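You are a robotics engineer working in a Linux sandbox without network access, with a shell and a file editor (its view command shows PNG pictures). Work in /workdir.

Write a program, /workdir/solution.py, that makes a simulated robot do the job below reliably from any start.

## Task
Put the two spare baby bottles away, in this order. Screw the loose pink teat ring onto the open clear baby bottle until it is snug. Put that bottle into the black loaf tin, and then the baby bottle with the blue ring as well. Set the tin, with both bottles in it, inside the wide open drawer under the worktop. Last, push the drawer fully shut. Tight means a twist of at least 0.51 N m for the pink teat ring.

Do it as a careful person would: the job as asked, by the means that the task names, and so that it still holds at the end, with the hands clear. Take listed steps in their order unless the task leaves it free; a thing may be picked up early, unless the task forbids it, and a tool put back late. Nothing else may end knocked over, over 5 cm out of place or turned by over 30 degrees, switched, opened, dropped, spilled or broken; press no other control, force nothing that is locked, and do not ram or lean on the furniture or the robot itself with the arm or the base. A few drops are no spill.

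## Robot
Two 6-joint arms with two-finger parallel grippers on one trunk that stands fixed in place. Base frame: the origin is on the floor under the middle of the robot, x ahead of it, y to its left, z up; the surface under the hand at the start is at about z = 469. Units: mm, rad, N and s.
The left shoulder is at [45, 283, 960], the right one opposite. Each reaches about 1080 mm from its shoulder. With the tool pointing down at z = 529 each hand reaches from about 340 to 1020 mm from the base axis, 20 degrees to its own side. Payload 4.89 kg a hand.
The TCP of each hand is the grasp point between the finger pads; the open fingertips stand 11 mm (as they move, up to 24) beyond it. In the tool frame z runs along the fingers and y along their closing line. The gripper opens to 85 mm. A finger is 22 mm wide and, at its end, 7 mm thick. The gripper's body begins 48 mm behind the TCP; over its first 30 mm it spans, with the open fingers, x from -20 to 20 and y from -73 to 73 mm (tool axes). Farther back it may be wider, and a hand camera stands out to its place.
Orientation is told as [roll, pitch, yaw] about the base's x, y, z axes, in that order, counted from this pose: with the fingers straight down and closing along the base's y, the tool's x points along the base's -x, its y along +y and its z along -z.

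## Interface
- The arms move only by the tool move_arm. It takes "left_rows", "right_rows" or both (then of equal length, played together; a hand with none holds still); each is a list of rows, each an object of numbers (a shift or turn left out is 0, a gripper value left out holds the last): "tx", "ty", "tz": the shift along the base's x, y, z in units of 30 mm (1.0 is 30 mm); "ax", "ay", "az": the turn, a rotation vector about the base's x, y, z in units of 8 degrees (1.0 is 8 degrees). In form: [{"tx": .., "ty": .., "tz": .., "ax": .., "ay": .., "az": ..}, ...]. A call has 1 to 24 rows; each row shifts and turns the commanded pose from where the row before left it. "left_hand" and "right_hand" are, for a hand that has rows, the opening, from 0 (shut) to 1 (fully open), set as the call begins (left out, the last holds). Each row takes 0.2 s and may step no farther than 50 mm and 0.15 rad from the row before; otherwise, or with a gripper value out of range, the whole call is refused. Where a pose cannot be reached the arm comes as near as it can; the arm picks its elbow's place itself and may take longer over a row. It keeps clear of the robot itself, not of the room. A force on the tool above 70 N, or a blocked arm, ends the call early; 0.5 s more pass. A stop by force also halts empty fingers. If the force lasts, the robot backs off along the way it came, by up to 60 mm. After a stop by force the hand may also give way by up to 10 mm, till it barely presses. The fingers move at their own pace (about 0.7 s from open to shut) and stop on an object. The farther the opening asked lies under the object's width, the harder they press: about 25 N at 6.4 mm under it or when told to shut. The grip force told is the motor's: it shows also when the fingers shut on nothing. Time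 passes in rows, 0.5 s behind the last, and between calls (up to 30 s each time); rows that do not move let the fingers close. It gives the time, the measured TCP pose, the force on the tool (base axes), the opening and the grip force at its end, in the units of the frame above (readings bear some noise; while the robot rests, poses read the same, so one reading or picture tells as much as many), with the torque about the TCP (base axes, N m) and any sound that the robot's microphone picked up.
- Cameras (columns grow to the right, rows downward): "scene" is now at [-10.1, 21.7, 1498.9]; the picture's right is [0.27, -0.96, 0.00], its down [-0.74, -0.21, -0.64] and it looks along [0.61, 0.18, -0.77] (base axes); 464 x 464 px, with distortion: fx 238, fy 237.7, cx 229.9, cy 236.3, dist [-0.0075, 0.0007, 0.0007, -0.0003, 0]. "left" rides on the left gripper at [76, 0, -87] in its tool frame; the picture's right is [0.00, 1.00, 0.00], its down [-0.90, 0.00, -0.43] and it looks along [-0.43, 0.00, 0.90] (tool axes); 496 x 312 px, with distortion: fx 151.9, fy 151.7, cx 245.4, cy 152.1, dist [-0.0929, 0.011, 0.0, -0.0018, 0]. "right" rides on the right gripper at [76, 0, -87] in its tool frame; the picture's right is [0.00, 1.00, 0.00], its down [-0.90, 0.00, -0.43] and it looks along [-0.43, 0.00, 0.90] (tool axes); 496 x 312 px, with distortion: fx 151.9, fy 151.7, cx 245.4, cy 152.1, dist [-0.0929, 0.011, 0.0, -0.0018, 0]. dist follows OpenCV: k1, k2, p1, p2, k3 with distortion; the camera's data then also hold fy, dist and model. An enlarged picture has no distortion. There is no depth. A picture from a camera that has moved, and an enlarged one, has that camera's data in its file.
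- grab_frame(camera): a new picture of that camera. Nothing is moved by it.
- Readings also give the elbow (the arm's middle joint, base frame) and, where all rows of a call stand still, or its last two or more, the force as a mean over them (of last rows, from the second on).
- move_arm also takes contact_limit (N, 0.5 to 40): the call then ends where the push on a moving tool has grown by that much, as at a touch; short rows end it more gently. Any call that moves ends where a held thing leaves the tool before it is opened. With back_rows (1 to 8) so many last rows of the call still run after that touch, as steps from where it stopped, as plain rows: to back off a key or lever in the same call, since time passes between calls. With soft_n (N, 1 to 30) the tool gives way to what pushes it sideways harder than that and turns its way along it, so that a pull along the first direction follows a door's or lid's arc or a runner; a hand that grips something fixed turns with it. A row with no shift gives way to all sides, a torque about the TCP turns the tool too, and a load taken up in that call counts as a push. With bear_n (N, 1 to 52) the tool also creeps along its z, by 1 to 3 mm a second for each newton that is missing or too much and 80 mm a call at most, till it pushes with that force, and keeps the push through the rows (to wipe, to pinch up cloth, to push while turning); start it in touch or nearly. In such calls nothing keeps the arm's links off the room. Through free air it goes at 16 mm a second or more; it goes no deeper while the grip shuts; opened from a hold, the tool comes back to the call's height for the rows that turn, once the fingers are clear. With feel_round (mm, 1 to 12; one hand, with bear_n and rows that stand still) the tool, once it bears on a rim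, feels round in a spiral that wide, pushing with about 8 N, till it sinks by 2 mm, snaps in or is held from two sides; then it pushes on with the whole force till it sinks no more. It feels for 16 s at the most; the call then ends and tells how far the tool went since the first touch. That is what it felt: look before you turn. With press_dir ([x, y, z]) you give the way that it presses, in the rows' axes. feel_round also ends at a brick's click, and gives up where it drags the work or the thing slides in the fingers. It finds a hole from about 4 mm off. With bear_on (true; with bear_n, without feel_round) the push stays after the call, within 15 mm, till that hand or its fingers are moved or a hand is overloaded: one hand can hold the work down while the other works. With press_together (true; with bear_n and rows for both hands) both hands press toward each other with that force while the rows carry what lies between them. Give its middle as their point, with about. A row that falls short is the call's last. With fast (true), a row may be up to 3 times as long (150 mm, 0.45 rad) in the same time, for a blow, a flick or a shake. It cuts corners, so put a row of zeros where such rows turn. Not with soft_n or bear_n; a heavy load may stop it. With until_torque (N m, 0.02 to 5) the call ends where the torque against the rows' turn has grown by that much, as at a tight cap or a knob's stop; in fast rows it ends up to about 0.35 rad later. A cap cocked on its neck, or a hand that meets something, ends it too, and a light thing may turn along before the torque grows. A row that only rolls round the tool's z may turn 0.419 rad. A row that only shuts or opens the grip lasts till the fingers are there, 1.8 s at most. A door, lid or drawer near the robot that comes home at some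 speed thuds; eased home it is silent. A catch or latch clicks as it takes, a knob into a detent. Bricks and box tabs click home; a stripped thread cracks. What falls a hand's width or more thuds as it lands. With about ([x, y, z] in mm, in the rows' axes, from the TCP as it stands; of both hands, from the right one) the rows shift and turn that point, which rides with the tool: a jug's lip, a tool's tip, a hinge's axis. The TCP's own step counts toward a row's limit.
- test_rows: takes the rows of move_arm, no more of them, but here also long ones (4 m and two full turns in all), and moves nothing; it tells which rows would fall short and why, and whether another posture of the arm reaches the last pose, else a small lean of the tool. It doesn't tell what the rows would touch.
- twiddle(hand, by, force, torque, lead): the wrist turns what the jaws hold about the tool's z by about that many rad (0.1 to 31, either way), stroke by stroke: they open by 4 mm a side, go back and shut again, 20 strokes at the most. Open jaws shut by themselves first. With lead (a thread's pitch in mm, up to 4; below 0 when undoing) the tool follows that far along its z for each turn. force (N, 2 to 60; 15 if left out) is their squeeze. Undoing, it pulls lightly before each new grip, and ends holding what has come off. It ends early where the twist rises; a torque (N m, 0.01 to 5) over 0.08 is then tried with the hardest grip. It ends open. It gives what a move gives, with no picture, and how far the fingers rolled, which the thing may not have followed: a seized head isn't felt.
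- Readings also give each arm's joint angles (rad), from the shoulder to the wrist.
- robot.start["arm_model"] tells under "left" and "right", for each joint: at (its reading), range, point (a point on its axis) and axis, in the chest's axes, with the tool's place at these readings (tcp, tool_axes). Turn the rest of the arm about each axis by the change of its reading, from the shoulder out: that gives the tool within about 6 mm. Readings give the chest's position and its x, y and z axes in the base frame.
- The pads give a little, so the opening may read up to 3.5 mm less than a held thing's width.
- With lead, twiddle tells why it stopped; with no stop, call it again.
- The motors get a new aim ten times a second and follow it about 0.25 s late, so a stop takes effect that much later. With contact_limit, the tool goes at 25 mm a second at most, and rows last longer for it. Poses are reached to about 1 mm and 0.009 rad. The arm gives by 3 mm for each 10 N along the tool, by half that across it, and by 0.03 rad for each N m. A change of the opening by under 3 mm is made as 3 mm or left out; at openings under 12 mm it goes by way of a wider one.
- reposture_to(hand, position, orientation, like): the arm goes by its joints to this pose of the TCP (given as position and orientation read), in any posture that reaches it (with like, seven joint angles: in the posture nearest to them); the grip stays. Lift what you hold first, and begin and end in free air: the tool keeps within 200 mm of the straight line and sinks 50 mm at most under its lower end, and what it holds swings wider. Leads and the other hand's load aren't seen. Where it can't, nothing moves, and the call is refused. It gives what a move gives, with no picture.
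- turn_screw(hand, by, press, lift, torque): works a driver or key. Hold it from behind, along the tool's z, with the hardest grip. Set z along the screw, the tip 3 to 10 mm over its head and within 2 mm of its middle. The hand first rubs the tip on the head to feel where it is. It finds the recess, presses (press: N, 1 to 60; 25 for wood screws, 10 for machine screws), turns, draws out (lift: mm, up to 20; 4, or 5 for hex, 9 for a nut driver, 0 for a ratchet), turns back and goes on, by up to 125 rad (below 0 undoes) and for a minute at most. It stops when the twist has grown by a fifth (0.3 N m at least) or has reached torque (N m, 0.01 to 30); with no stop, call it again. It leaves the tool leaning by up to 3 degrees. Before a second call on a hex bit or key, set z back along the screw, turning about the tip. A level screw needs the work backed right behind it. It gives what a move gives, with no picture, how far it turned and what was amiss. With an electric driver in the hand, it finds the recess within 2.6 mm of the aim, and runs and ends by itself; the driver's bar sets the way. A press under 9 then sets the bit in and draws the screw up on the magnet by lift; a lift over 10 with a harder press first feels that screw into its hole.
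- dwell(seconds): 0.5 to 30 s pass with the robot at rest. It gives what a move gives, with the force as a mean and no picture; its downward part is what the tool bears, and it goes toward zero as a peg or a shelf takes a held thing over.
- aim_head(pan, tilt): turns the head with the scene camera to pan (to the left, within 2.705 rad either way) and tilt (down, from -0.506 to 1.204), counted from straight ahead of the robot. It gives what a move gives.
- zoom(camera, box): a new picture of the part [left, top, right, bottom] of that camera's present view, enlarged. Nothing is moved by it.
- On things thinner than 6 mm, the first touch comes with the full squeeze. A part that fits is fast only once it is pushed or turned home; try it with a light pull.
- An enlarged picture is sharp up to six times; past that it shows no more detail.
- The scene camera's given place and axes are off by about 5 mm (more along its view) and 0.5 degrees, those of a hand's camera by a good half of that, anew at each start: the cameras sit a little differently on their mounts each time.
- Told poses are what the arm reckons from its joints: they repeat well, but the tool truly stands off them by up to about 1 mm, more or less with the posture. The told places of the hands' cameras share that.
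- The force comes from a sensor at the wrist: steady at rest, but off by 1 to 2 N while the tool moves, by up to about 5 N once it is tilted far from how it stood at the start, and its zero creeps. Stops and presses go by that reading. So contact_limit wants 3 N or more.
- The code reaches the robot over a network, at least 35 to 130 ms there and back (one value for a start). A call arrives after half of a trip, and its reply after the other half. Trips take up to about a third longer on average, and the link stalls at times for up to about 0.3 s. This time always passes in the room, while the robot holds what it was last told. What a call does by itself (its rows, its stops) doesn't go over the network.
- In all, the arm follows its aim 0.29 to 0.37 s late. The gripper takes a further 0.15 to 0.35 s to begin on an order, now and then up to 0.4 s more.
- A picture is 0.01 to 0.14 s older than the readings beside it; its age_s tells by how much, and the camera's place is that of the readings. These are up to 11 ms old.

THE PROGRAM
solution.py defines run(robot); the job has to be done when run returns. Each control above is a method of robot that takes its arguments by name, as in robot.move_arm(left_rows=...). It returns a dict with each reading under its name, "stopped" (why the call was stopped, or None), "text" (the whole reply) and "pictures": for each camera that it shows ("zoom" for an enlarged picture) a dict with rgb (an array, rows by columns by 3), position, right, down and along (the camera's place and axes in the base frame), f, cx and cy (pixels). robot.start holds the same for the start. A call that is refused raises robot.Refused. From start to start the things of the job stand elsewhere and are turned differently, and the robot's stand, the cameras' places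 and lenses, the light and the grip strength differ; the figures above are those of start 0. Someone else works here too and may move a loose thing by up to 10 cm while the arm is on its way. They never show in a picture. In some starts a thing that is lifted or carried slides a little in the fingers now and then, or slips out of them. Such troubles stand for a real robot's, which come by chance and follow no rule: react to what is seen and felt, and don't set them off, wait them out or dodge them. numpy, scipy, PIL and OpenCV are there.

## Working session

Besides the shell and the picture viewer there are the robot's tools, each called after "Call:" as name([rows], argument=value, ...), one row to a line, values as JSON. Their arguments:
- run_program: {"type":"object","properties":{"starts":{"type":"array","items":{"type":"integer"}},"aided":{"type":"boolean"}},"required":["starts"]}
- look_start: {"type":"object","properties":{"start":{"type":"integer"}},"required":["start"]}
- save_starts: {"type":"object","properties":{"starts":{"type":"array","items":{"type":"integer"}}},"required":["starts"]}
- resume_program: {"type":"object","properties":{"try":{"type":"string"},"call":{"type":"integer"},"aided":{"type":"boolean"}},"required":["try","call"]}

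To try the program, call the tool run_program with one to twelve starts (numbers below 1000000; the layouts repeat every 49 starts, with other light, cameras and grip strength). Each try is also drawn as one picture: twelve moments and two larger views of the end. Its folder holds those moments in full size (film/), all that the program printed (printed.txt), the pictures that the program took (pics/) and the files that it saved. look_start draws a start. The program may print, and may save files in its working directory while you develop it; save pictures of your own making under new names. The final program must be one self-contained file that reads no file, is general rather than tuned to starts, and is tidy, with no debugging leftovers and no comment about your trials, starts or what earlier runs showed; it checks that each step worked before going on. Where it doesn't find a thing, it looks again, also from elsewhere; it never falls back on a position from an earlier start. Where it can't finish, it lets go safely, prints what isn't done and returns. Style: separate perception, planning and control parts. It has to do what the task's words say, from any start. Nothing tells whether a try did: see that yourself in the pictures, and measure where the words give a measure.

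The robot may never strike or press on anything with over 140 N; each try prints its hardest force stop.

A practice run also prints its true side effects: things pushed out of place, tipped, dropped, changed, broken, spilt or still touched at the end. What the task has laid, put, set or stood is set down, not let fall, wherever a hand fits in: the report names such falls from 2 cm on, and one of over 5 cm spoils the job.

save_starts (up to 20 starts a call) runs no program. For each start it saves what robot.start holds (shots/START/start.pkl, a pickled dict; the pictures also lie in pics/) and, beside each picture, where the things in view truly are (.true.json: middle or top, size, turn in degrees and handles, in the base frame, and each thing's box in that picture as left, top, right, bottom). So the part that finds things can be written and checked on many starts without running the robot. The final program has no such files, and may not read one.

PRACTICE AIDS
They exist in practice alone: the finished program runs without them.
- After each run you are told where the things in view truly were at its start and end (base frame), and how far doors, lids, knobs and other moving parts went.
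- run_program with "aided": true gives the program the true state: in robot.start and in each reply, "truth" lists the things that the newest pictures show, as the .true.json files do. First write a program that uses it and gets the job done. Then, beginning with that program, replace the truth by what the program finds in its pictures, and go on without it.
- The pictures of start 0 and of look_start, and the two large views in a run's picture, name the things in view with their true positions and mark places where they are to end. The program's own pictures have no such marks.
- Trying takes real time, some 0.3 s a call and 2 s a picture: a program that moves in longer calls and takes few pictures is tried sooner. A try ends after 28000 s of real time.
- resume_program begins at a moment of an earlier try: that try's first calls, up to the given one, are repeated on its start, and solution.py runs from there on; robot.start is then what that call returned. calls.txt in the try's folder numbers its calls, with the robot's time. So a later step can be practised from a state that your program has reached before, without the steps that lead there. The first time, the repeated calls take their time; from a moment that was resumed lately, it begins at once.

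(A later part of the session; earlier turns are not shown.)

Call:
run_program(starts=[120125,215413,573094,152850,783513,536088,200063,163297,416089,8984,235485,215706])

```text
start 120125: the program ran to its end; ended at 502 s after 237 calls; force stops 0; side effects: none; picture: runs/029_start120125/film.png
truly, at the start (base frame, mm): pink baby bottle middle [973.0, 60.0, 966.0], turned 47.0 degrees; chilled milk bottle middle [815.0, -194.0, 966.0], turned -32.0 degrees; loaf tin middle [1029.0, -212.0, 945.0], turned 74.0 degrees; wide middle drawer inside top [540.0, 130.0, 469.0], turned -90.0 degrees; wide middle drawer middle [473.0, 130.0, 519.0], slid to 420.0 (shut 0.0, open 420.0); blue teat ring middle [815.0, -194.0, 1037.0], turned -32.0 degrees; pink teat ring middle [770.0, 190.0, 935.0], turned -90.0 degrees
truly, at the end (base frame, mm): pink baby bottle middle [964.0, 147.0, 529.0], turned -29.0 degrees; chilled milk bottle middle [842.0, 115.0, 529.0], turned -91.0 degrees; loaf tin middle [905.0, 130.0, 504.0], turned 15.0 degrees; wide middle drawer middle [893.0, 130.0, 519.0], slid to -0.0 (shut 0.0, open 420.0)
truly, parts that move: wide middle drawer slides from 0 (shut) to 420 (open) mm: 420 at the start, -0 to 420 on the way, -0 at the end; wide top drawer slides from 0 (shut) to 420 (open) mm: 0 at the start, 0 to 0 on the way, 0 at the end
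Done.

start 215413: the program ran to its end; ended at 500 s after 222 calls; force stops 0; side effects: none; picture: runs/029_start215413/film.png
truly, at the start (base frame, mm): pink baby bottle middle [735.0, 20.0, 966.0], turned 126.0 degrees; chilled milk bottle middle [811.0, -310.0, 966.0], turned 132.0 degrees; loaf tin middle [990.0, -191.0, 945.0], turned 84.0 degrees; wide middle drawer inside top [540.0, 180.0, 469.0], turned -90.0 degrees; wide middle drawer middle [473.0, 180.0, 519.0], slid to 420.0 (shut 0.0, open 420.0); blue teat ring middle [811.0, -310.0, 1037.0], turned 131.0 degrees; pink teat ring middle [770.0, 240.0, 935.0], turned -90.0 degrees
truly, at the end (base frame, mm): pink baby bottle middle [969.0, 136.0, 529.0], turned 61.0 degrees; chilled milk bottle middle [850.0, 105.0, 529.0], turned 62.0 degrees; loaf tin middle [911.0, 119.0, 504.0], turned 15.0 degrees; wide middle drawer middle [893.0, 180.0, 519.0], slid to -0.0 (shut 0.0, open 420.0)
truly, parts that move: wide middle drawer slides from 0 (shut) to 420 (open) mm: 420 at the start, -0 to 420 on the way, -0 at the end; wide top drawer slides from 0 (shut) to 420 (open) mm: 0 at the start, 0 to 0 on the way, 0 at the end
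Setback: the open bottle is not where it was
Done.

start 573094: the program ran to its end; ended at 498 s after 236 calls; force stops 0; side effects: none; picture: runs/029_start573094/film.png
truly, at the start (base frame, mm): pink baby bottle middle [859.0, -51.0, 966.0], turned 18.0 degrees; chilled milk bottle middle [756.0, -188.0, 966.0], turned -78.0 degrees; loaf tin middle [994.0, -231.0, 945.0], turned -144.0 degrees; wide middle drawer inside top [540.0, 130.0, 469.0], turned -90.0 degrees; wide middle drawer middle [473.0, 130.0, 519.0], slid to 420.0 (shut 0.0, open 420.0); pink teat ring middle [770.0, 190.0, 935.0], turned -90.0 degrees; blue teat ring middle [756.0, -188.0, 1037.0], turned -78.0 degrees
truly, at the end (base frame, mm): pink baby bottle middle [964.0, 145.0, 529.0], turned -33.0 degrees; chilled milk bottle middle [843.0, 110.0, 529.0], turned -129.0 degrees; loaf tin middle [906.0, 126.0, 504.0], turned -165.0 degrees; wide middle drawer middle [893.0, 130.0, 519.0], slid to -0.0 (shut 0.0, open 420.0)
truly, parts that move: wide middle drawer slides from 0 (shut) to 420 (open) mm: 420 at the start, -0 to 420 on the way, -0 at the end; wide top drawer slides from 0 (shut) to 420 (open) mm: 0 at the start, 0 to 0 on the way, 0 at the end
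Done.

start 152850: the program ran to its end; ended at 495 s after 232 calls; force stops 0; side effects: none; picture: runs/029_start152850/film.png
truly, at the start (base frame, mm): pink baby bottle middle [760.0, -80.0, 966.0], turned 147.0 degrees; loaf tin top [1022.0, -75.0, 914.0], turned 160.0 degrees; chilled milk bottle middle [1012.0, -283.0, 966.0], turned -18.0 degrees; loaf tin middle [1022.0, -75.0, 945.0], turned 160.0 degrees; wide middle drawer inside top [590.0, 180.0, 469.0], turned -90.0 degrees; wide middle drawer middle [523.0, 180.0, 519.0], slid to 420.0 (shut 0.0, open 420.0)
truly, at the end (base frame, mm): pink baby bottle middle [1011.0, 173.0, 529.0], turned 151.0 degrees; chilled milk bottle middle [886.0, 175.0, 529.0], turned -14.0 degrees; loaf tin middle [949.0, 176.0, 504.0], turned 180.0 degrees; wide middle drawer middle [943.0, 180.0, 519.0], slid to -0.0 (shut 0.0, open 420.0)
truly, parts that move: wide middle drawer slides from 0 (shut) to 420 (open) mm: 420 at the start, -0 to 420 on the way, -0 at the end; wide top drawer slides from 0 (shut) to 420 (open) mm: 0 at the start, 0 to 0 on the way, 0 at the end
Done.

start 783513: the program ran to its end; ended at 346 s after 118 calls; force stops 0; side effects: none; picture: runs/029_start783513/film.png
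truly, at the start (base frame, mm): pink baby bottle middle [774.0, 170.0, 966.0], turned -162.0 degrees; loaf tin top [980.0, -90.0, 914.0], turned 13.0 degrees; chilled milk bottle middle [883.0, -300.0, 966.0], turned -66.0 degrees; loaf tin middle [980.0, -90.0, 945.0], turned 13.0 degrees; wide middle drawer inside top [540.0, 230.0, 469.0], turned -90.0 degrees; wide middle drawer middle [473.0, 230.0, 519.0], slid to 420.0 (shut 0.0, open 420.0); pink teat ring middle [770.0, 290.0, 935.0], turned -90.0 degrees
truly, at the end (base frame, mm): pink baby bottle middle [784.0, 107.0, 939.0], turned -12.0 degrees; loaf tin top [980.0, -90.0, 914.0], turned 13.0 degrees; chilled milk bottle middle [883.0, -300.0, 966.0], turned -66.0 degrees; loaf tin middle [980.0, -90.0, 945.0], turned 13.0 degrees; wide middle drawer inside top [540.0, 230.0, 469.0], turned -90.0 degrees; wide middle drawer middle [473.0, 230.0, 519.0], slid to 420.0 (shut 0.0, open 420.0)
truly, parts that move: wide middle drawer slides from 0 (shut) to 420 (open) mm: 420 at the start, 420 to 420 on the way, 420 at the end; wide top drawer slides from 0 (shut) to 420 (open) mm: 0 at the start, 0 to 0 on the way, 0 at the end
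Setback: the open bottle is not to be seen at its place
Setback: not found: open bottle
Setback: not found: open bottle
Setback: not found: open bottle
Setback: not found: open bottle
Not done: screw the pink ring on; put the pink bottle into the tin; put the blue bottle into the tin; set the tin in the drawer; push the drawer shut

start 536088: the program ran to its end; ended at 541 s after 243 calls; force stops 0; side effects: none; picture: runs/029_start536088/film.png
truly, at the start (base frame, mm): pink baby bottle middle [767.0, 153.0, 966.0], turned 179.0 degrees; loaf tin top [1030.0, -60.0, 914.0], turned -15.0 degrees; chilled milk bottle middle [784.0, -283.0, 966.0], turned -144.0 degrees; loaf tin middle [1030.0, -60.0, 945.0], turned -15.0 degrees; wide middle drawer inside top [540.0, 180.0, 469.0], turned -90.0 degrees; wide middle drawer middle [473.0, 180.0, 519.0], slid to 420.0 (shut 0.0, open 420.0); pink teat ring middle [770.0, 240.0, 935.0], turned -90.0 degrees; blue teat ring middle [784.0, -283.0, 1037.0], turned -144.0 degrees
truly, at the end (base frame, mm): pink baby bottle middle [970.0, 178.0, 529.0], turned -148.0 degrees; chilled milk bottle middle [844.0, 178.0, 529.0], turned -117.0 degrees; loaf tin middle [908.0, 179.0, 504.0], turned 0.0 degrees; wide middle drawer middle [893.0, 180.0, 519.0], slid to -0.0 (shut 0.0, open 420.0)
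truly, parts that move: wide middle drawer slides from 0 (shut) to 420 (open) mm: 420 at the start, -0 to 420 on the way, -0 at the end; wide top drawer slides from 0 (shut) to 420 (open) mm: 0 at the start, 0 to 0 on the way, 0 at the end
Done.

start 200063: the program ran to its end; ended at 458 s after 215 calls; force stops 0; side effects: none; picture: runs/029_start200063/film.png
truly, at the start (base frame, mm): pink baby bottle middle [1011.0, 24.0, 966.0], turned -173.0 degrees; loaf tin top [987.0, -303.0, 914.0], turned 140.0 degrees; chilled milk bottle middle [971.0, -523.0, 966.0], turned -45.0 degrees; loaf tin middle [987.0, -303.0, 945.0], turned 140.0 degrees; wide middle drawer inside top [640.0, 130.0, 469.0], turned -90.0 degrees; wide middle drawer middle [573.0, 130.0, 519.0], slid to 420.0 (shut 0.0, open 420.0)
truly, at the end (base frame, mm): pink baby bottle middle [1070.0, 127.0, 529.0], turned -136.0 degrees; chilled milk bottle middle [941.0, 125.0, 529.0], turned -5.0 degrees; loaf tin middle [1005.0, 126.0, 504.0], turned -180.0 degrees; wide middle drawer middle [993.0, 130.0, 519.0], slid to -0.0 (shut 0.0, open 420.0)
truly, parts that move: wide middle drawer slides from 0 (shut) to 420 (open) mm: 420 at the start, -0 to 420 on the way, -0 at the end; wide top drawer slides from 0 (shut) to 420 (open) mm: 0 at the start, 0 to 0 on the way, 0 at the end; steriliser start button slides from 0 (shut) to 3 (open) mm: -0 at the start, -0 to -0 on the way, -0 at the end; baby top drawer slides from 0 (shut) to 420 (open) mm: 0 at the start, 0 to 0 on the way, 0 at the end
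Done.

start 163297: the program ran to its end; ended at 481 s after 226 calls; force stops 0; side effects: none; picture: runs/029_start163297/film.png
truly, at the start (base frame, mm): pink baby bottle middle [717.0, 82.0, 966.0], turned -43.0 degrees; chilled milk bottle middle [744.0, -317.0, 966.0], turned 47.0 degrees; loaf tin middle [1061.0, -186.0, 945.0], turned -70.0 degrees; wide middle drawer inside top [540.0, 130.0, 469.0], turned -90.0 degrees; wide middle drawer middle [473.0, 130.0, 519.0], slid to 420.0 (shut 0.0, open 420.0)
truly, at the end (base frame, mm): pink baby bottle middle [845.0, 127.0, 529.0], turned 28.0 degrees; chilled milk bottle middle [970.0, 128.0, 529.0], turned 117.0 degrees; loaf tin middle [907.0, 130.0, 504.0], turned 0.0 degrees; wide middle drawer middle [893.0, 130.0, 519.0], slid to -0.0 (shut 0.0, open 420.0)
truly, parts that move: wide middle drawer slides from 0 (shut) to 420 (open) mm: 420 at the start, -0 to 420 on the way, -0 at the end; wide top drawer slides from 0 (shut) to 420 (open) mm: 0 at the start, 0 to 0 on the way, 0 at the end
Setback: the open bottle is not where it was
Done.

start 416089: the program ran to its end; ended at 438 s after 211 calls; force stops 0; side effects: none; picture: runs/029_start416089/film.png
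truly, at the start (base frame, mm): pink baby bottle middle [868.0, 18.0, 966.0], turned 171.0 degrees; loaf tin top [860.0, -108.0, 914.0], turned -179.0 degrees; loaf tin middle [860.0, -108.0, 945.0], turned -179.0 degrees; wide middle drawer inside top [540.0, 180.0, 469.0], turned -90.0 degrees; wide middle drawer middle [473.0, 180.0, 519.0], slid to 420.0 (shut 0.0, open 420.0); pink teat ring middle [770.0, 240.0, 935.0], turned -90.0 degrees
truly, at the end (base frame, mm): pink baby bottle middle [968.0, 178.0, 529.0], turned 163.0 degrees; chilled milk bottle middle [844.0, 179.0, 529.0], turned 116.0 degrees; loaf tin middle [905.0, 179.0, 504.0], turned -180.0 degrees; wide middle drawer middle [893.0, 180.0, 519.0], slid to -0.0 (shut 0.0, open 420.0)
truly, parts that move: wide middle drawer slides from 0 (shut) to 420 (open) mm: 420 at the start, -0 to 420 on the way, -0 at the end; wide top drawer slides from 0 (shut) to 420 (open) mm: 0 at the start, 0 to 0 on the way, 0 at the end
Done.

start 8984: the program ran to its end; ended at 686 s after 301 calls; force stops 0; side effects: none; picture: runs/029_start8984/film.png
truly, at the start (base frame, mm): pink baby bottle middle [848.0, -797.0, 966.0], turned 172.0 degrees; chilled milk bottle middle [442.0, -658.0, 966.0], turned 104.0 degrees; loaf tin middle [727.0, -868.0, 945.0], turned 133.0 degrees; wide middle drawer inside top [474.0, -290.0, 469.0], turned -135.0 degrees; wide middle drawer middle [426.0, -242.0, 519.0], slid to 420.0 (shut 0.0, open 420.0); blue teat ring middle [442.0, -658.0, 1037.0], turned 104.0 degrees; pink teat ring middle [679.0, -410.0, 935.0], turned -135.0 degrees
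truly, at the end (base frame, mm): pink baby bottle middle [611.0, -836.0, 970.0], turned 167.0 degrees; loaf tin top [616.0, -772.0, 914.0], turned 91.0 degrees; chilled milk bottle middle [413.0, -788.0, 939.0], turned 21.0 degrees; loaf tin middle [616.0, -772.0, 945.0], turned 91.0 degrees; wide middle drawer inside top [474.0, -290.0, 469.0], turned -135.0 degrees; wide middle drawer middle [426.0, -242.0, 519.0], slid to 420.0 (shut 0.0, open 420.0); pink teat ring middle [611.0, -836.0, 1041.0], turned -37.0 degrees; blue teat ring middle [434.0, -855.0, 938.0], turned 21.0 degrees; banana middle [875.0, -546.0, 1087.0]; banana middle [840.0, -573.0, 956.0]; wire fruit stand middle [902.0, -527.0, 1106.0], turned -135.0 degrees
truly, parts that move: wide middle drawer slides from 0 (shut) to 420 (open) mm: 420 at the start, 420 to 420 on the way, 420 at the end; wide top drawer slides from 0 (shut) to 420 (open) mm: 0 at the start, 0 to 0 on the way, 0 at the end; steriliser start button slides from 0 (shut) to 3 (open) mm: -0 at the start, -0 to -0 on the way, -0 at the end; steriliser lid turns from 0 (shut) to 88 (open) degrees: -0 at the start, -0 to -0 on the way, -0 at the end
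Setback: the open bottle is not where it was
Setback: the open bottle slipped out of the fingers
Setback: the blue bottle slipped out of the fingers
Setback: not found: blue bottle
Setback: not found: blue bottle
Setback: not found: blue bottle
Not done: put the blue bottle into the tin; set the tin in the drawer; push the drawer shut

start 235485: the program ran to its end; ended at 494 s after 239 calls; force stops 0; side effects: none; picture: runs/029_start235485/film.png
truly, at the start (base frame, mm): pink baby bottle middle [712.0, -365.0, 966.0], turned 63.0 degrees; loaf tin top [817.0, -561.0, 914.0], turned 179.0 degrees; chilled milk bottle middle [637.0, -737.0, 966.0], turned 48.0 degrees; loaf tin middle [817.0, -561.0, 945.0], turned 179.0 degrees; wide middle drawer inside top [544.0, -7.0, 469.0], turned -135.0 degrees; wide middle drawer middle [497.0, 40.0, 519.0], slid to 420.0 (shut 0.0, open 420.0); blue teat ring middle [637.0, -737.0, 1037.0], turned 48.0 degrees
truly, at the end (base frame, mm): pink baby bottle middle [869.0, -263.0, 529.0], turned 74.0 degrees; chilled milk bottle middle [741.0, -265.0, 529.0], turned 51.0 degrees; loaf tin middle [803.0, -266.0, 504.0], turned 180.0 degrees; wide middle drawer middle [794.0, -257.0, 519.0], slid to -0.0 (shut 0.0, open 420.0); cereal bowl middle [769.0, -627.0, 1436.0], turned -158.0 degrees; cereal bowl middle [769.0, -627.0, 1461.0], turned -114.0 degrees
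truly, parts that move: wide middle drawer slides from 0 (shut) to 420 (open) mm: 420 at the start, -0 to 420 on the way, -0 at the end; wide top drawer slides from 0 (shut) to 420 (open) mm: 0 at the start, 0 to 0 on the way, 0 at the end
Setback: the open bottle is not where it was
Done.

start 215706: the program ran to its end; ended at 526 s after 245 calls; force stops 0; side effects: none; picture: runs/029_start215706/film.png
truly, at the start (base frame, mm): pink baby bottle middle [904.0, 59.0, 966.0], turned 140.0 degrees; loaf tin top [884.0, -140.0, 914.0], turned 22.0 degrees; chilled milk bottle middle [1033.0, -317.0, 966.0], turned 127.0 degrees; loaf tin middle [884.0, -140.0, 945.0], turned 22.0 degrees; wide middle drawer inside top [590.0, 230.0, 469.0], turned -90.0 degrees; wide middle drawer middle [523.0, 230.0, 519.0], slid to 420.0 (shut 0.0, open 420.0)
truly, at the end (base frame, mm): pink baby bottle middle [1016.0, 126.0, 529.0], turned 92.0 degrees; chilled milk bottle middle [893.0, 94.0, 529.0], turned 75.0 degrees; loaf tin middle [955.0, 110.0, 504.0], turned 15.0 degrees; wide middle drawer middle [943.0, 230.0, 519.0], slid to -0.0 (shut 0.0, open 420.0)
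truly, parts that move: wide middle drawer slides from 0 (shut) to 420 (open) mm: 420 at the start, -0 to 420 on the way, -0 at the end; wide top drawer slides from 0 (shut) to 420 (open) mm: 0 at the start, 0 to 0 on the way, 0 at the end
Setback: the open bottle is not where it was
Done.
```

```bash
cd /workdir; cat runs/029_start783513/calls.txt | head -60; ls runs/029_start783513/pics | grep png | head -50
```

```text
1 0.1 s zoom
2 0.4 s zoom
3 4.6 s aim_head
4 4.7 s grab_frame
5 4.8 s zoom
6 14.8 s move_arm
7 18.5 s move_arm
8 19.7 s aim_head
9 19.7 s grab_frame
10 19.8 s zoom
11 23.4 s move_arm
12 23.4 s grab_frame
13 27.0 s move_arm
14 31.3 s move_arm
15 31.4 s grab_frame
16 35.7 s move_arm
17 46.4 s move_arm
18 46.5 s grab_frame
19 50.4 s move_arm
20 53.5 s move_arm
21 53.6 s grab_frame
22 56.7 s move_arm
23 77.0 s move_arm
24 77.1 s zoom
25 77.8 s zoom
26 81.2 s move_arm
27 81.3 s zoom
28 81.7 s zoom
29 84.5 s move_arm
30 87.0 s move_arm
31 91.7 s move_arm
32 91.8 s zoom
33 93.5 s aim_head
34 93.6 s grab_frame
35 93.7 s zoom
36 97.6 s move_arm
37 97.7 s grab_frame
38 101.6 s move_arm
39 105.3 s move_arm
40 105.4 s grab_frame
41 109.2 s move_arm
42 116.2 s move_arm
43 116.3 s grab_frame
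44 120.8 s move_arm
45 123.8 s move_arm
46 123.8 s grab_frame
47 126.7 s move_arm
48 133.3 s move_arm
49 133.4 s grab_frame
50 136.3 s move_arm
51 141.1 s move_arm
52 141.2 s grab_frame
53 145.9 s move_arm
54 152.2 s zoom
55 153.9 s aim_head
56 154.0 s grab_frame
57 154.1 s zoom
58 158.0 s move_arm
59 158.1 s grab_frame
60 162.0 s move_arm
000_left.png
000_right.png
000_scene.png
001_zoom.png
002_zoom.png
004_scene.png
005_zoom.png
010_scene.png
011_zoom.png
013_left.png
017_right.png
022_left.png
026_right.png
030_zoom.png
031_zoom.png
033_zoom.png
034_zoom.png
040_zoom.png
042_scene.png
043_zoom.png
045_left.png
049_right.png
054_left.png
058_right.png
062_left.png
066_right.png
068_zoom.png
071_scene.png
072_zoom.png
074_left.png
078_right.png
082_left.png
085_right.png
089_left.png
093_right.png
097_scene.png
098_zoom.png
100_left.png
104_right.png
108_left.png
111_right.png
115_left.png
118_right.png
120_zoom.png
123_scene.png
124_zoom.png
126_left.png
129_right.png
133_left.png
136_right.png
```

View /workdir/runs/029_start783513/film.png

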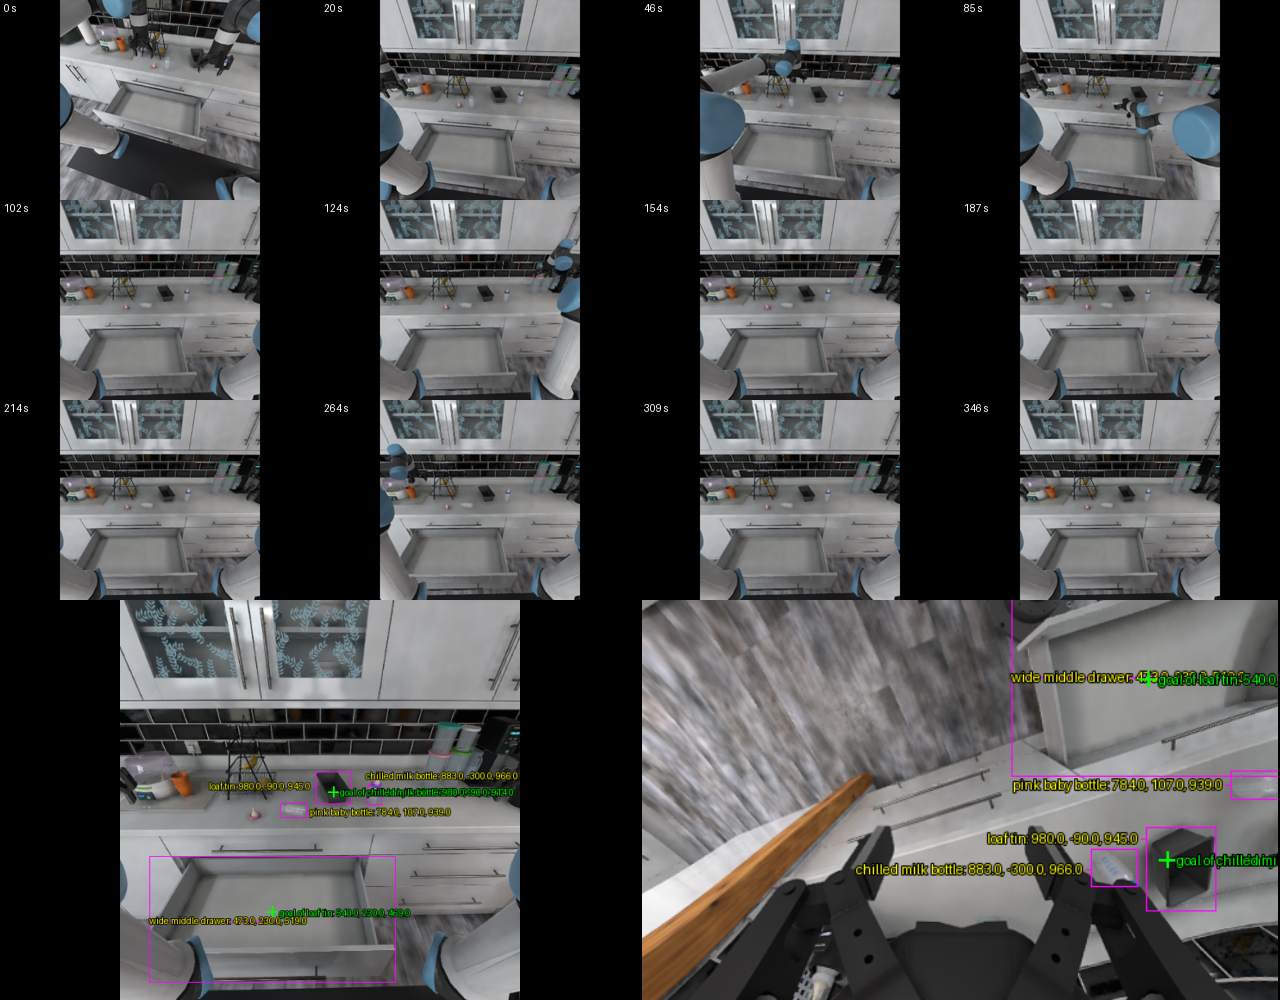

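View /workdir/runs/029_start8984/film.png

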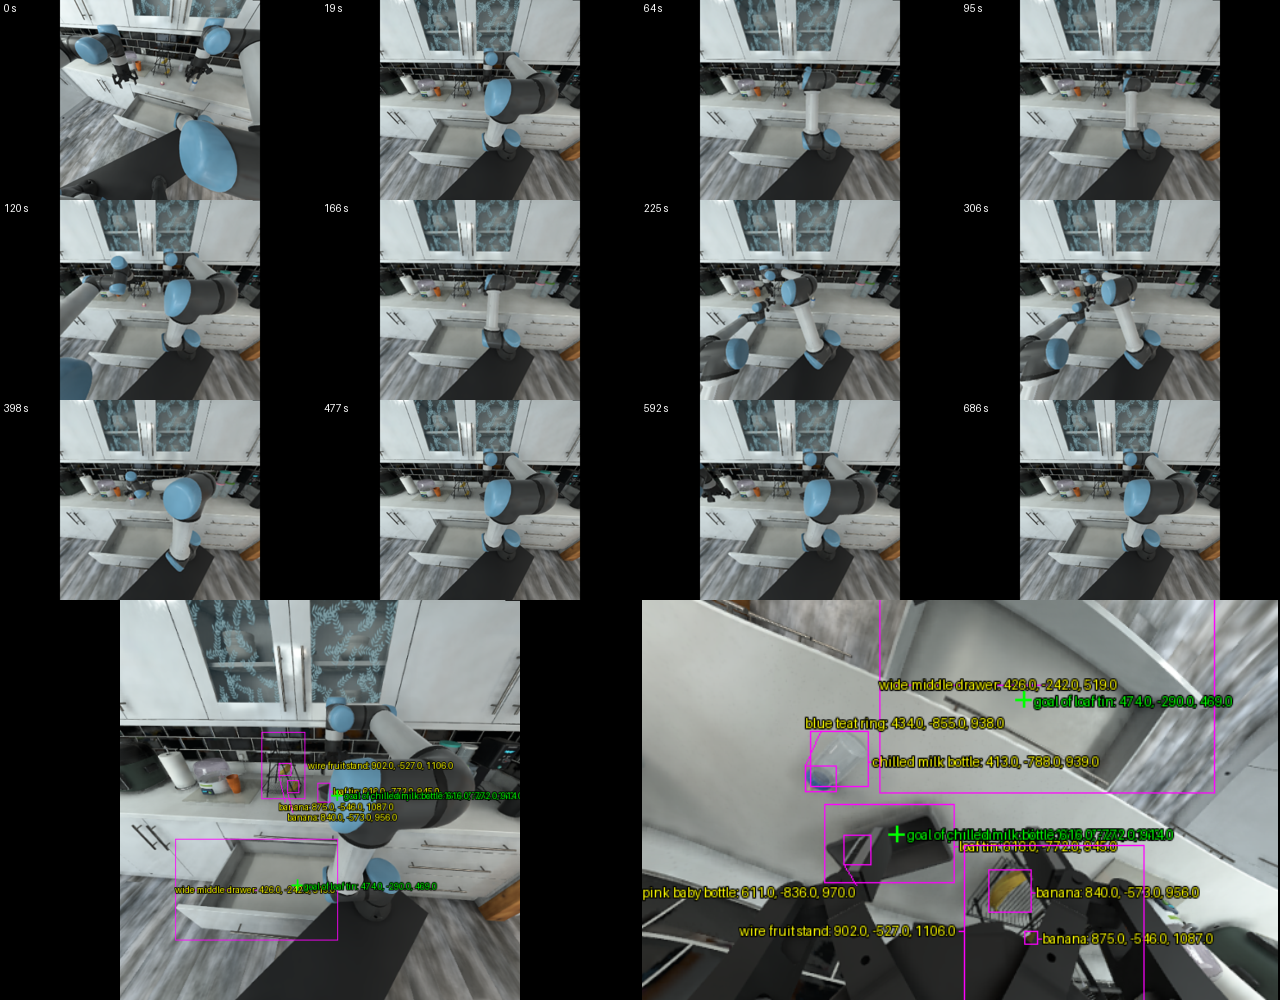

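```bash
cd /workdir && sed -n 1,330p src/d_plan.py
```

```text
# ======================================================================================
# Planning
# ======================================================================================

ENOUGH_ROOM = 35.0             # more clearance than this earns nothing
LEAST_ROOM = 4.0
CLUTTER_SLACKS = (0.0, 15.0)
TRAVEL_ROOMS = (24.0, 12.0, 6.0)
STANDOFF = 75.0                # last straight stretch to a grip
HOVER_Z = 1112.0               # from here the hand clears everything that may have been moved
HOVER_STYLES = ((55, 0, 0), (55, 14, 40), (0, 0, 25), (0, 28, 70))     # least pitch, lean, pull toward the base
LIFT = 18.0
LIFT_OVER_TIN = TIN_HEIGHT + 26.0
HOLD_PITCH, HOLD_HEIGHT = math.radians(25.0), 57.0
RING_GRIP_Z = 23.0
NECK_LOOK_Z = WORKTOP_Z + BOTTLE_HEIGHT + 45.0
HEADINGS = np.radians(np.arange(-180.0, 180.0, 10.0))

# Opening on the way in, and the opening that the thing gives when it is gripped.
JAWS = {OPEN: (80.0, 58.0), RING: (76.0, 52.0), PINK: (76.0, 52.0), BLUE: (76.0, 52.0), TIN: (40.0, 8.5)}


def box(name, pose, u, v, z):
    """A named block, given by its spans in an upright frame."""
    spans = np.array([u, v, z], float)
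    return name, pose @ frame(spans.mean(1)), (spans[:, 1] - spans[:, 0]) / 2


def box_distance(pose, half, points):
    outside = np.abs(local(pose, points)) - half
    return length(np.maximum(outside, 0)) + np.minimum(outside.max(-1), 0)


def furniture(room, pushed):
    """The kitchen and the robot's stand as blocks, with the drawer pushed in by so much."""
    wide, drawer, base = (-3000, 3000), room @ frame(vec(pushed, 0, 0)), np.eye(4)
    return [
        box("worktop", room, (WORKTOP_EDGE_U, WALL_U), wide, (870, WORKTOP_Z - 8)),
        box("cupboards", room, (FRONTS_U, WALL_U), wide, (0, 880)),
        box("wall", room, (WALL_U, 1500), wide, (0, 2500)),
        box("wall cupboards", room, (WALL_CUPBOARD_U, WALL_U), wide, (WALL_CUPBOARD_Z, 2500)),
        box("upper handles", room, (UPPER_HANDLE_U - 7, FRONTS_U), wide, (UPPER_HANDLE_Z - 8, UPPER_HANDLE_Z + 8)),
        box("left handles", room, (UPPER_HANDLE_U - 7, FRONTS_U), (PANEL_HALF + 50, 3000), (0, 860)),
        box("right handles", room, (UPPER_HANDLE_U - 7, FRONTS_U), (-3000, -PANEL_HALF - 50), (0, 860)),
        box("panel", drawer, (PANEL_OUT_U, PANEL_IN_U), (-PANEL_HALF, PANEL_HALF), (420, DRAWER_TOP_Z)),
        box("handle", drawer, (HANDLE_U - 7, PANEL_OUT_U), (-HANDLE_HALF, HANDLE_HALF), (HANDLE_Z - 8, HANDLE_Z + 8)),
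        box("drawer floor", drawer, (PANEL_IN_U, DRAWER_BACK_U), (-DRAWER_HALF, DRAWER_HALF), (420, DRAWER_FLOOR_Z - 8)),
        box("left side", drawer, (PANEL_IN_U, DRAWER_BACK_U), (DRAWER_HALF - 5, DRAWER_HALF + 20), (420, DRAWER_TOP_Z)),
        box("right side", drawer, (PANEL_IN_U, DRAWER_BACK_U), (-DRAWER_HALF - 20, 5 - DRAWER_HALF), (420, DRAWER_TOP_Z)),
        box("stand", base, (-125, 165), (-555, 555), (760, 800)),
        box("column", base, (-60, 100), (-80, 80), (0, 800)),
        box("neck", base, (-125, -45), (-40, 40), (800, 1450)),
        box("head", base, (-150, 40), (-90, 90), (1420, 1620)),
    ]


class Space:
    """Measures the room that one arm, its gripper and its load have among the obstacles."""

    def __init__(self, arm, opening, boxes, balls, clutter, slack, load=None, touching=()):
        self.arm, self.boxes, self.balls, self.touching = arm, boxes, balls, touching
        self.clutter, self.slack = clutter, slack
        wrist, hand = gripper_spheres(opening)
        near = hand if load is None else np.vstack([hand, load])
        self.carried = np.vstack([wrist, near])
        self.may_touch = len(near)

    def at_joints(self, joints):
        room = self.arm.leeway(joints)
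        reached = room > 0
        if reached.any():
            room[reached] = np.minimum(room[reached], self._gaps(joints[reached]))
        return room

    def at_poses(self, poses):
        return self.at_joints(self.arm.solve(poses))

    def along(self, ways):
        """The least room on each of a batch of ways (N, S, 4, 4), up to what is enough."""
        joints = self.arm.solve(ways)
        room = self.arm.leeway(joints).min(-1)
        room[np.nan_to_num(np.abs(np.diff(joints, axis=-2))).max((-1, -2), initial=0) > 2.0] = -999.0
        usable = room > 0
        if usable.any():
            room[usable] = self.at_joints(joints[usable]).min(-1)
        return np.minimum(room, ENOUGH_ROOM)

    def approaches(self, grips, standoff=STANDOFF):
        """For each grip the way in that has most room, and that room."""
        ways = way_in(grips, standoff, self.arm.base, HOVER_STYLES[0])
        room = self.along(ways)
        at_grip = np.minimum(self.at_poses(grips), ENOUGH_ROOM)
        for style in HOVER_STYLES[1:]:
            tight = np.flatnonzero((room < at_grip - 3) & (at_grip > -50))
            if len(tight) == 0:
                break
            others = way_in(grips[tight], standoff, self.arm.base, style)
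            gain = self.along(others) - room[tight]
            ways[tight[gain > 3]] = others[gain > 3]
            room[tight[gain > 3]] += gain[gain > 3]
        return ways, room

    def _gaps(self, joints):
        pose, links, link_radii = self.arm.links(joints)
        carried = placed(pose, self.carried[:, :3])
        centres, radii = np.concatenate([links, carried], 1), np.r_[link_radii, self.carried[:, 3]]
        gaps = [(self.clutter.distance(centres) - radii).min(1) + self.slack]
        for name, block, half in self.boxes:
            part = self._part(name)
            gaps.append((box_distance(block, half, centres[:, part]) - radii[part]).min(1))
        for name, balls in self.balls:
            part = self._part(name)
            gaps.append(ball_gaps(centres[:, part], radii[part], balls[:, :3], balls[:, 3]))
        gaps.append(ball_gaps(carried, self.carried[:, 3], links[:, :17], link_radii[:17]))
        return np.min(gaps, 0)

    def _part(self, name):
        return slice(-self.may_touch if name in self.touching else None)


def ball_gaps(centres, radii, others, other_radii):
    """The least gap between spheres (N, K) and other spheres (M) or (N, M)."""
    squares = (dot(centres, centres)[..., None] + dot(others, others)[..., None, :]
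               - 2 * centres @ np.swapaxes(others, -1, -2))
    return (np.sqrt(np.maximum(squares, 0)) - radii[:, None] - other_radii).min((1, 2), initial=np.inf)


def gap_to(name, poses, spheres):
    """The gap between a thing at each of the poses and some spheres."""
    own = thing_spheres(name)
    return ball_gaps(placed(poses, own[:, :3]), own[:, 3], spheres[:, :3], spheres[:, 3])


def best_first(bounds, evaluate, wanted=6, chunk=150, budget=9000):
    """Indices of the best candidates; evaluate(indices) is dear and never exceeds the bounds."""
    order = np.argsort(-bounds, kind="stable")
    order = order[np.isfinite(bounds[order])][:budget]
    values = np.empty(0)
    for start in range(0, len(order), chunk):
        if len(values) >= wanted and np.sort(values)[-wanted] >= bounds[order[start]]:
            break
        values = np.r_[values, evaluate(order[start:start + chunk])]
    return [order[k] for k in np.argsort(-values, kind="stable")[:wanted] if np.isfinite(values[k])]


def acceptable(room, least=LEAST_ROOM):
    return np.where(room >= least, room, -np.inf)


def connect(start, end, room_at, draw_vias, scale):
    """Closely spaced states from start to end, by the shortest clear way with up to two corners.

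    The clearance asked for eases off near ends that have less. Returns None if there is no way.
    """
    at_ends = room_at(np.array([start, end])) - 2.0

    def states_of(corners):
        pieces = [np.linspace(a, b, 2 + int(length((b - a) * scale) / 20))[1:] for a, b in zip(corners, corners[1:])]
        return np.vstack([start[None]] + pieces)

    def is_clear(states, wanted):
        needed = np.minimum.reduce([np.full(len(states), wanted)] + [
            room + 0.1 * length((states - state) * scale) for room, state in zip(at_ends, (start, end))])
        return bool((room_at(states) >= needed).all())

    for wanted in TRAVEL_ROOMS:
        if is_clear(direct := states_of([start, end]), wanted):
            return direct
        vias = draw_vias(700)
        vias = vias[room_at(vias) >= wanted]
        ways = [[start, via, end] for via in vias] + [[start, a, b, end] for a, b in zip(vias, np.roll(vias, 1, 0))]
        ways.sort(key=lambda corners: length(np.diff(corners, axis=0) * scale).sum())
        for corners in ways[:400]:
            if is_clear(states := states_of(corners), wanted):
                return states
    return None


def pitched(poses, heading, angle):
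    """The poses turned about their own level axes so that what points along heading dips by the angle."""
    result = poses.copy()
    result[:, :3, :3] = Rotation.from_rotvec(np.cross(UP, heading) * angle[:, None]).as_matrix() @ poses[:, :3, :3]
    return result


def way_in(grips, standoff, base, style):
    """Poses (N, 6, 4, 4) down to each grip from a hover, where the hand stops to look."""
    least_pitch, lean, pull = math.radians(style[0]), math.radians(style[1]), style[2]
    pitch = np.arcsin(np.clip(-grips[:, 2, 2], -1, 1))
    standoff = np.clip((HOVER_Z - 20 - grips[:, 2, 3]) / np.maximum(np.sin(pitch), 0.1), 0, standoff)
    near = backed(grips, standoff)
    ahead, outward = unit(grips[:, :3, 2] * [1, 1, 0]), unit((origin(grips) - base) * [1, 1, 0])
    steeper = np.maximum(least_pitch - pitch, 0)
    hover = pitched(pitched(near, ahead, steeper), outward, -np.clip(pitch - math.radians(40.0), 0, lean))
    rise = np.maximum(HOVER_Z - near[:, 2, 3], 0)[:, None] * UP - 170 * steeper[:, None] * ahead - pull * outward
    way = np.stack([shifted(hover, rise), shifted(hover, rise * 0.6), shifted(near, rise * 0.15), near,
                    backed(grips, standoff / 2), grips], 1)
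    low = grips[:, 2, 3] < DRAWER_TOP_Z
    way[low, :3] = shifted(near[low, None], np.array([1.0, 0.45, 0.2])[:, None] * (rise[low] * UP)[:, None])
    return way


def round_grips(foot, styles):
    """Grips from all sides on an upright round thing; a style is (pitch, height, inset, penalty)."""
    style, heading, side = combinations(np.arange(len(styles)), HEADINGS, (1, -1))
    pitch, height, inset, penalty = np.array(styles, float)[style].T
    keep = (side > 0) | (pitch < 89)
    grips = backed(tool_frame(foot + height[:, None] * UP, heading, np.radians(pitch), side), inset)
    return grips[keep], penalty[keep]


def wall_grips(loaded):
    """Grips on the tin's wall in the tin's frame; a style is (lean along the wall, depth).

    A loaded tin is taken by a long side's middle, and so deep that it may slide a little.
    """
    styles = [(0, 32)] if loaded else [(0, 32), (0, 12), (0, -13)] + [
        (sign * lean, depth) for lean, depth in ((20, 20), (38, 10), (50, 8), (15, -13), (30, -12)) for sign in (1, -1)]
    quarter, along, style, side = combinations(
        (1, 3) if loaded else range(4), (0,) if loaded else (0, -0.55, 0.55), np.arange(len(styles)), (1, -1))
    lean, depth = (np.array(styles)[style] * [math.radians(1.0), 1.0]).T
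    # How far the tool has to tilt outward, and to stand in from the rim, for the tin to hang level.
    tilt, inset = np.radians(np.interp(depth, (-13, 8, 16, 32), (44, 22, 17, 13)))[:, None], np.interp(depth, (8, 16), (3.25, 5.5))
    outward = vec(np.cos(quarter * math.pi / 2), np.sin(quarter * math.pi / 2), 0.0)
    lengthwise = np.cross(UP, outward)
    reach, half_wall = (np.where(quarter % 2, a, b) for a, b in (TIN_HALF[::-1], TIN_HALF))
    inward = -outward * np.sin(tilt) - UP * np.cos(tilt)
    cos, sin = np.cos(lean)[:, None], np.sin(lean)[:, None]
    z, x = cos * inward + sin * lengthwise, (cos * lengthwise - sin * inward) * side[:, None]
    flange = outward * (reach - inset)[:, None] + lengthwise * (along * half_wall)[:, None] + (TIN_HEIGHT - 1) * UP
    penalty = 6 * np.abs(lean) + 8 * np.abs(along) + 3 * (quarter % 2 == 0) + 0.2 * (32 - depth) + 14 * (depth < 0)
    return backed(from_axes(flange, x, z), -depth), penalty


def grips_on(name, pose, loaded=False):
    """All the ways to take a thing: tool poses, and how much less each is liked."""
    if name == TIN:
        grips, penalty = wall_grips(loaded)
        return pose @ grips, penalty
    band = RING_TIGHT_Z + BAND_HEIGHT / 2
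    styles = {
        OPEN: [(35, 64, 5, 0), (45, 72, 5, 1), (25, 57, 4, 2), (55, 77, 6, 3)],
        RING: [(90, RING_GRIP_Z, 0, 0), (70, 15, 11, 4), (55, 15, 12, 8)],
    }.get(name, [(90, band + 1, 9, 0), (75, band + 1, 9, 1), (60, band + 2, 8, 2), (45, band + 2, 7, 4), (30, band + 1, 6, 7)])
    return round_grips(origin(pose), styles)


@dataclass
class Screwing:
    """Who holds the bottle where and how, and who turns the ring."""
    holder: str
    screwer: str
    spot: np.ndarray
    hold: np.ndarray
    heading: float


@dataclass
class Push:
    """One straight push on the drawer's front, from the touch on."""
    hand: str
    touch: np.ndarray
    stroke: float


class Planner:
    """Chooses grips, places and ways from the scene and from how the arms stand."""

    def __init__(self, scene, body):
        self.scene, self.body, self.arms = scene, body, body.arms
        self.random = np.random.default_rng(0)
        self.slack = 0.0       # how much of the clutter map's generous outline may be used up

    # ---- obstacles

    def space(self, hand, opening, load=None, touching=(), things=None, other=None, travelling=False, pushed=None):
        """The obstacles for one hand; things and other stand in for how all stands now."""
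        scene, other_hand = self.scene, HANDS[hand == "left"]
        boxes = furniture(scene.room, scene.pushed if pushed is None else pushed)
        boxes.append(box("other base", frame(self.arms[other_hand].base), (-65, 65), (-65, 65), (-170, 70)))
        if travelling:
            boxes.append(box("things", scene.room, (WORKTOP_EDGE_U, WALL_U), (-3000, 3000), (WORKTOP_Z, HOVER_Z - 55)))
        if other is None:
            other = self.body.spheres(other_hand)
        balls = [("other arm", other)]
        for name, pose in (scene.things if things is None else things).items():
            if name == TIN:
                boxes.append((TIN, pose @ frame(UP * TIN_HEIGHT / 2), np.r_[TIN_HALF, TIN_HEIGHT / 2]))
            else:
                balls.append((name, moved_spheres(pose, thing_spheres(name))))
        return Space(self.arms[hand], opening, boxes, balls, scene.clutter, self.slack, load, touching)

    def without(self, *names):
        return {name: pose for name, pose in self.scene.things.items() if name not in names}

    def room_for(self, name, poses, ignored=()):
        """The room that a thing would have all round it at places on the worktop."""
        own = thing_spheres(name)
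        centres = placed(poses, own[:, :3])
        gaps = [(self.scene.clutter.distance(centres) - own[:, 3]).min(1),
                (local(self.scene.room, centres)[..., 0] - own[:, 3]).min(1) - WORKTOP_EDGE_U + 25]
        return np.min(gaps + [gap_to(name, poses, self.scene.spheres(besides=[name, *ignored]))], 0)

    def worktop_points(self, depths, step):
        u, v = combinations(WORKTOP_EDGE_U + np.asarray(depths), np.arange(-1200.0, 1200.0, step))
        points = placed(self.scene.room, vec(u, v, WORKTOP_Z))
        return points[np.min([length(points - arm.base) for arm in self.arms.values()], 0) < 1050]

    # ---- ways

    def free_way(self, hand, goal, load=None):
        """Tool poses that bring a hand to the goal, above everything on the worktop."""
        arm = self.arms[hand]
        space = self.space(hand, FULL_OPENING, load=load, travelling=True)
        start, end = self.body.joints(hand), arm.solve(goal)

        def draw_vias(count):
            spread = self.random.uniform(0.1, 0.7, (count, 1)) * [0.8, 0.8, 1.0, 1.0, 0.5, 0.3]
            return start + self.random.uniform(0, 1, (count, 1)) * (end - start) + self.random.normal(size=(count, 6)) * spread

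        joints = None if arm.leeway(end) <= 0 else connect(
            start, end, space.at_joints, draw_vias, np.array([800, 800, 550, 260, 240, 100.0]))
        return None if joints is None else arm.pose(joints)

    def carrying_way(self, space, hold, start, goal, turn, lift, hops):
        """Tool poses that lift a thing and carry it, upright, to above its goal; on the way it may rise by one of the hops."""
        yaw = yaw_of(start)
        first, last = np.r_[origin(start) + lift[0] * UP, yaw], np.r_[origin(goal) + lift[1] * UP, yaw + turn]

        def poses_of(states):
```

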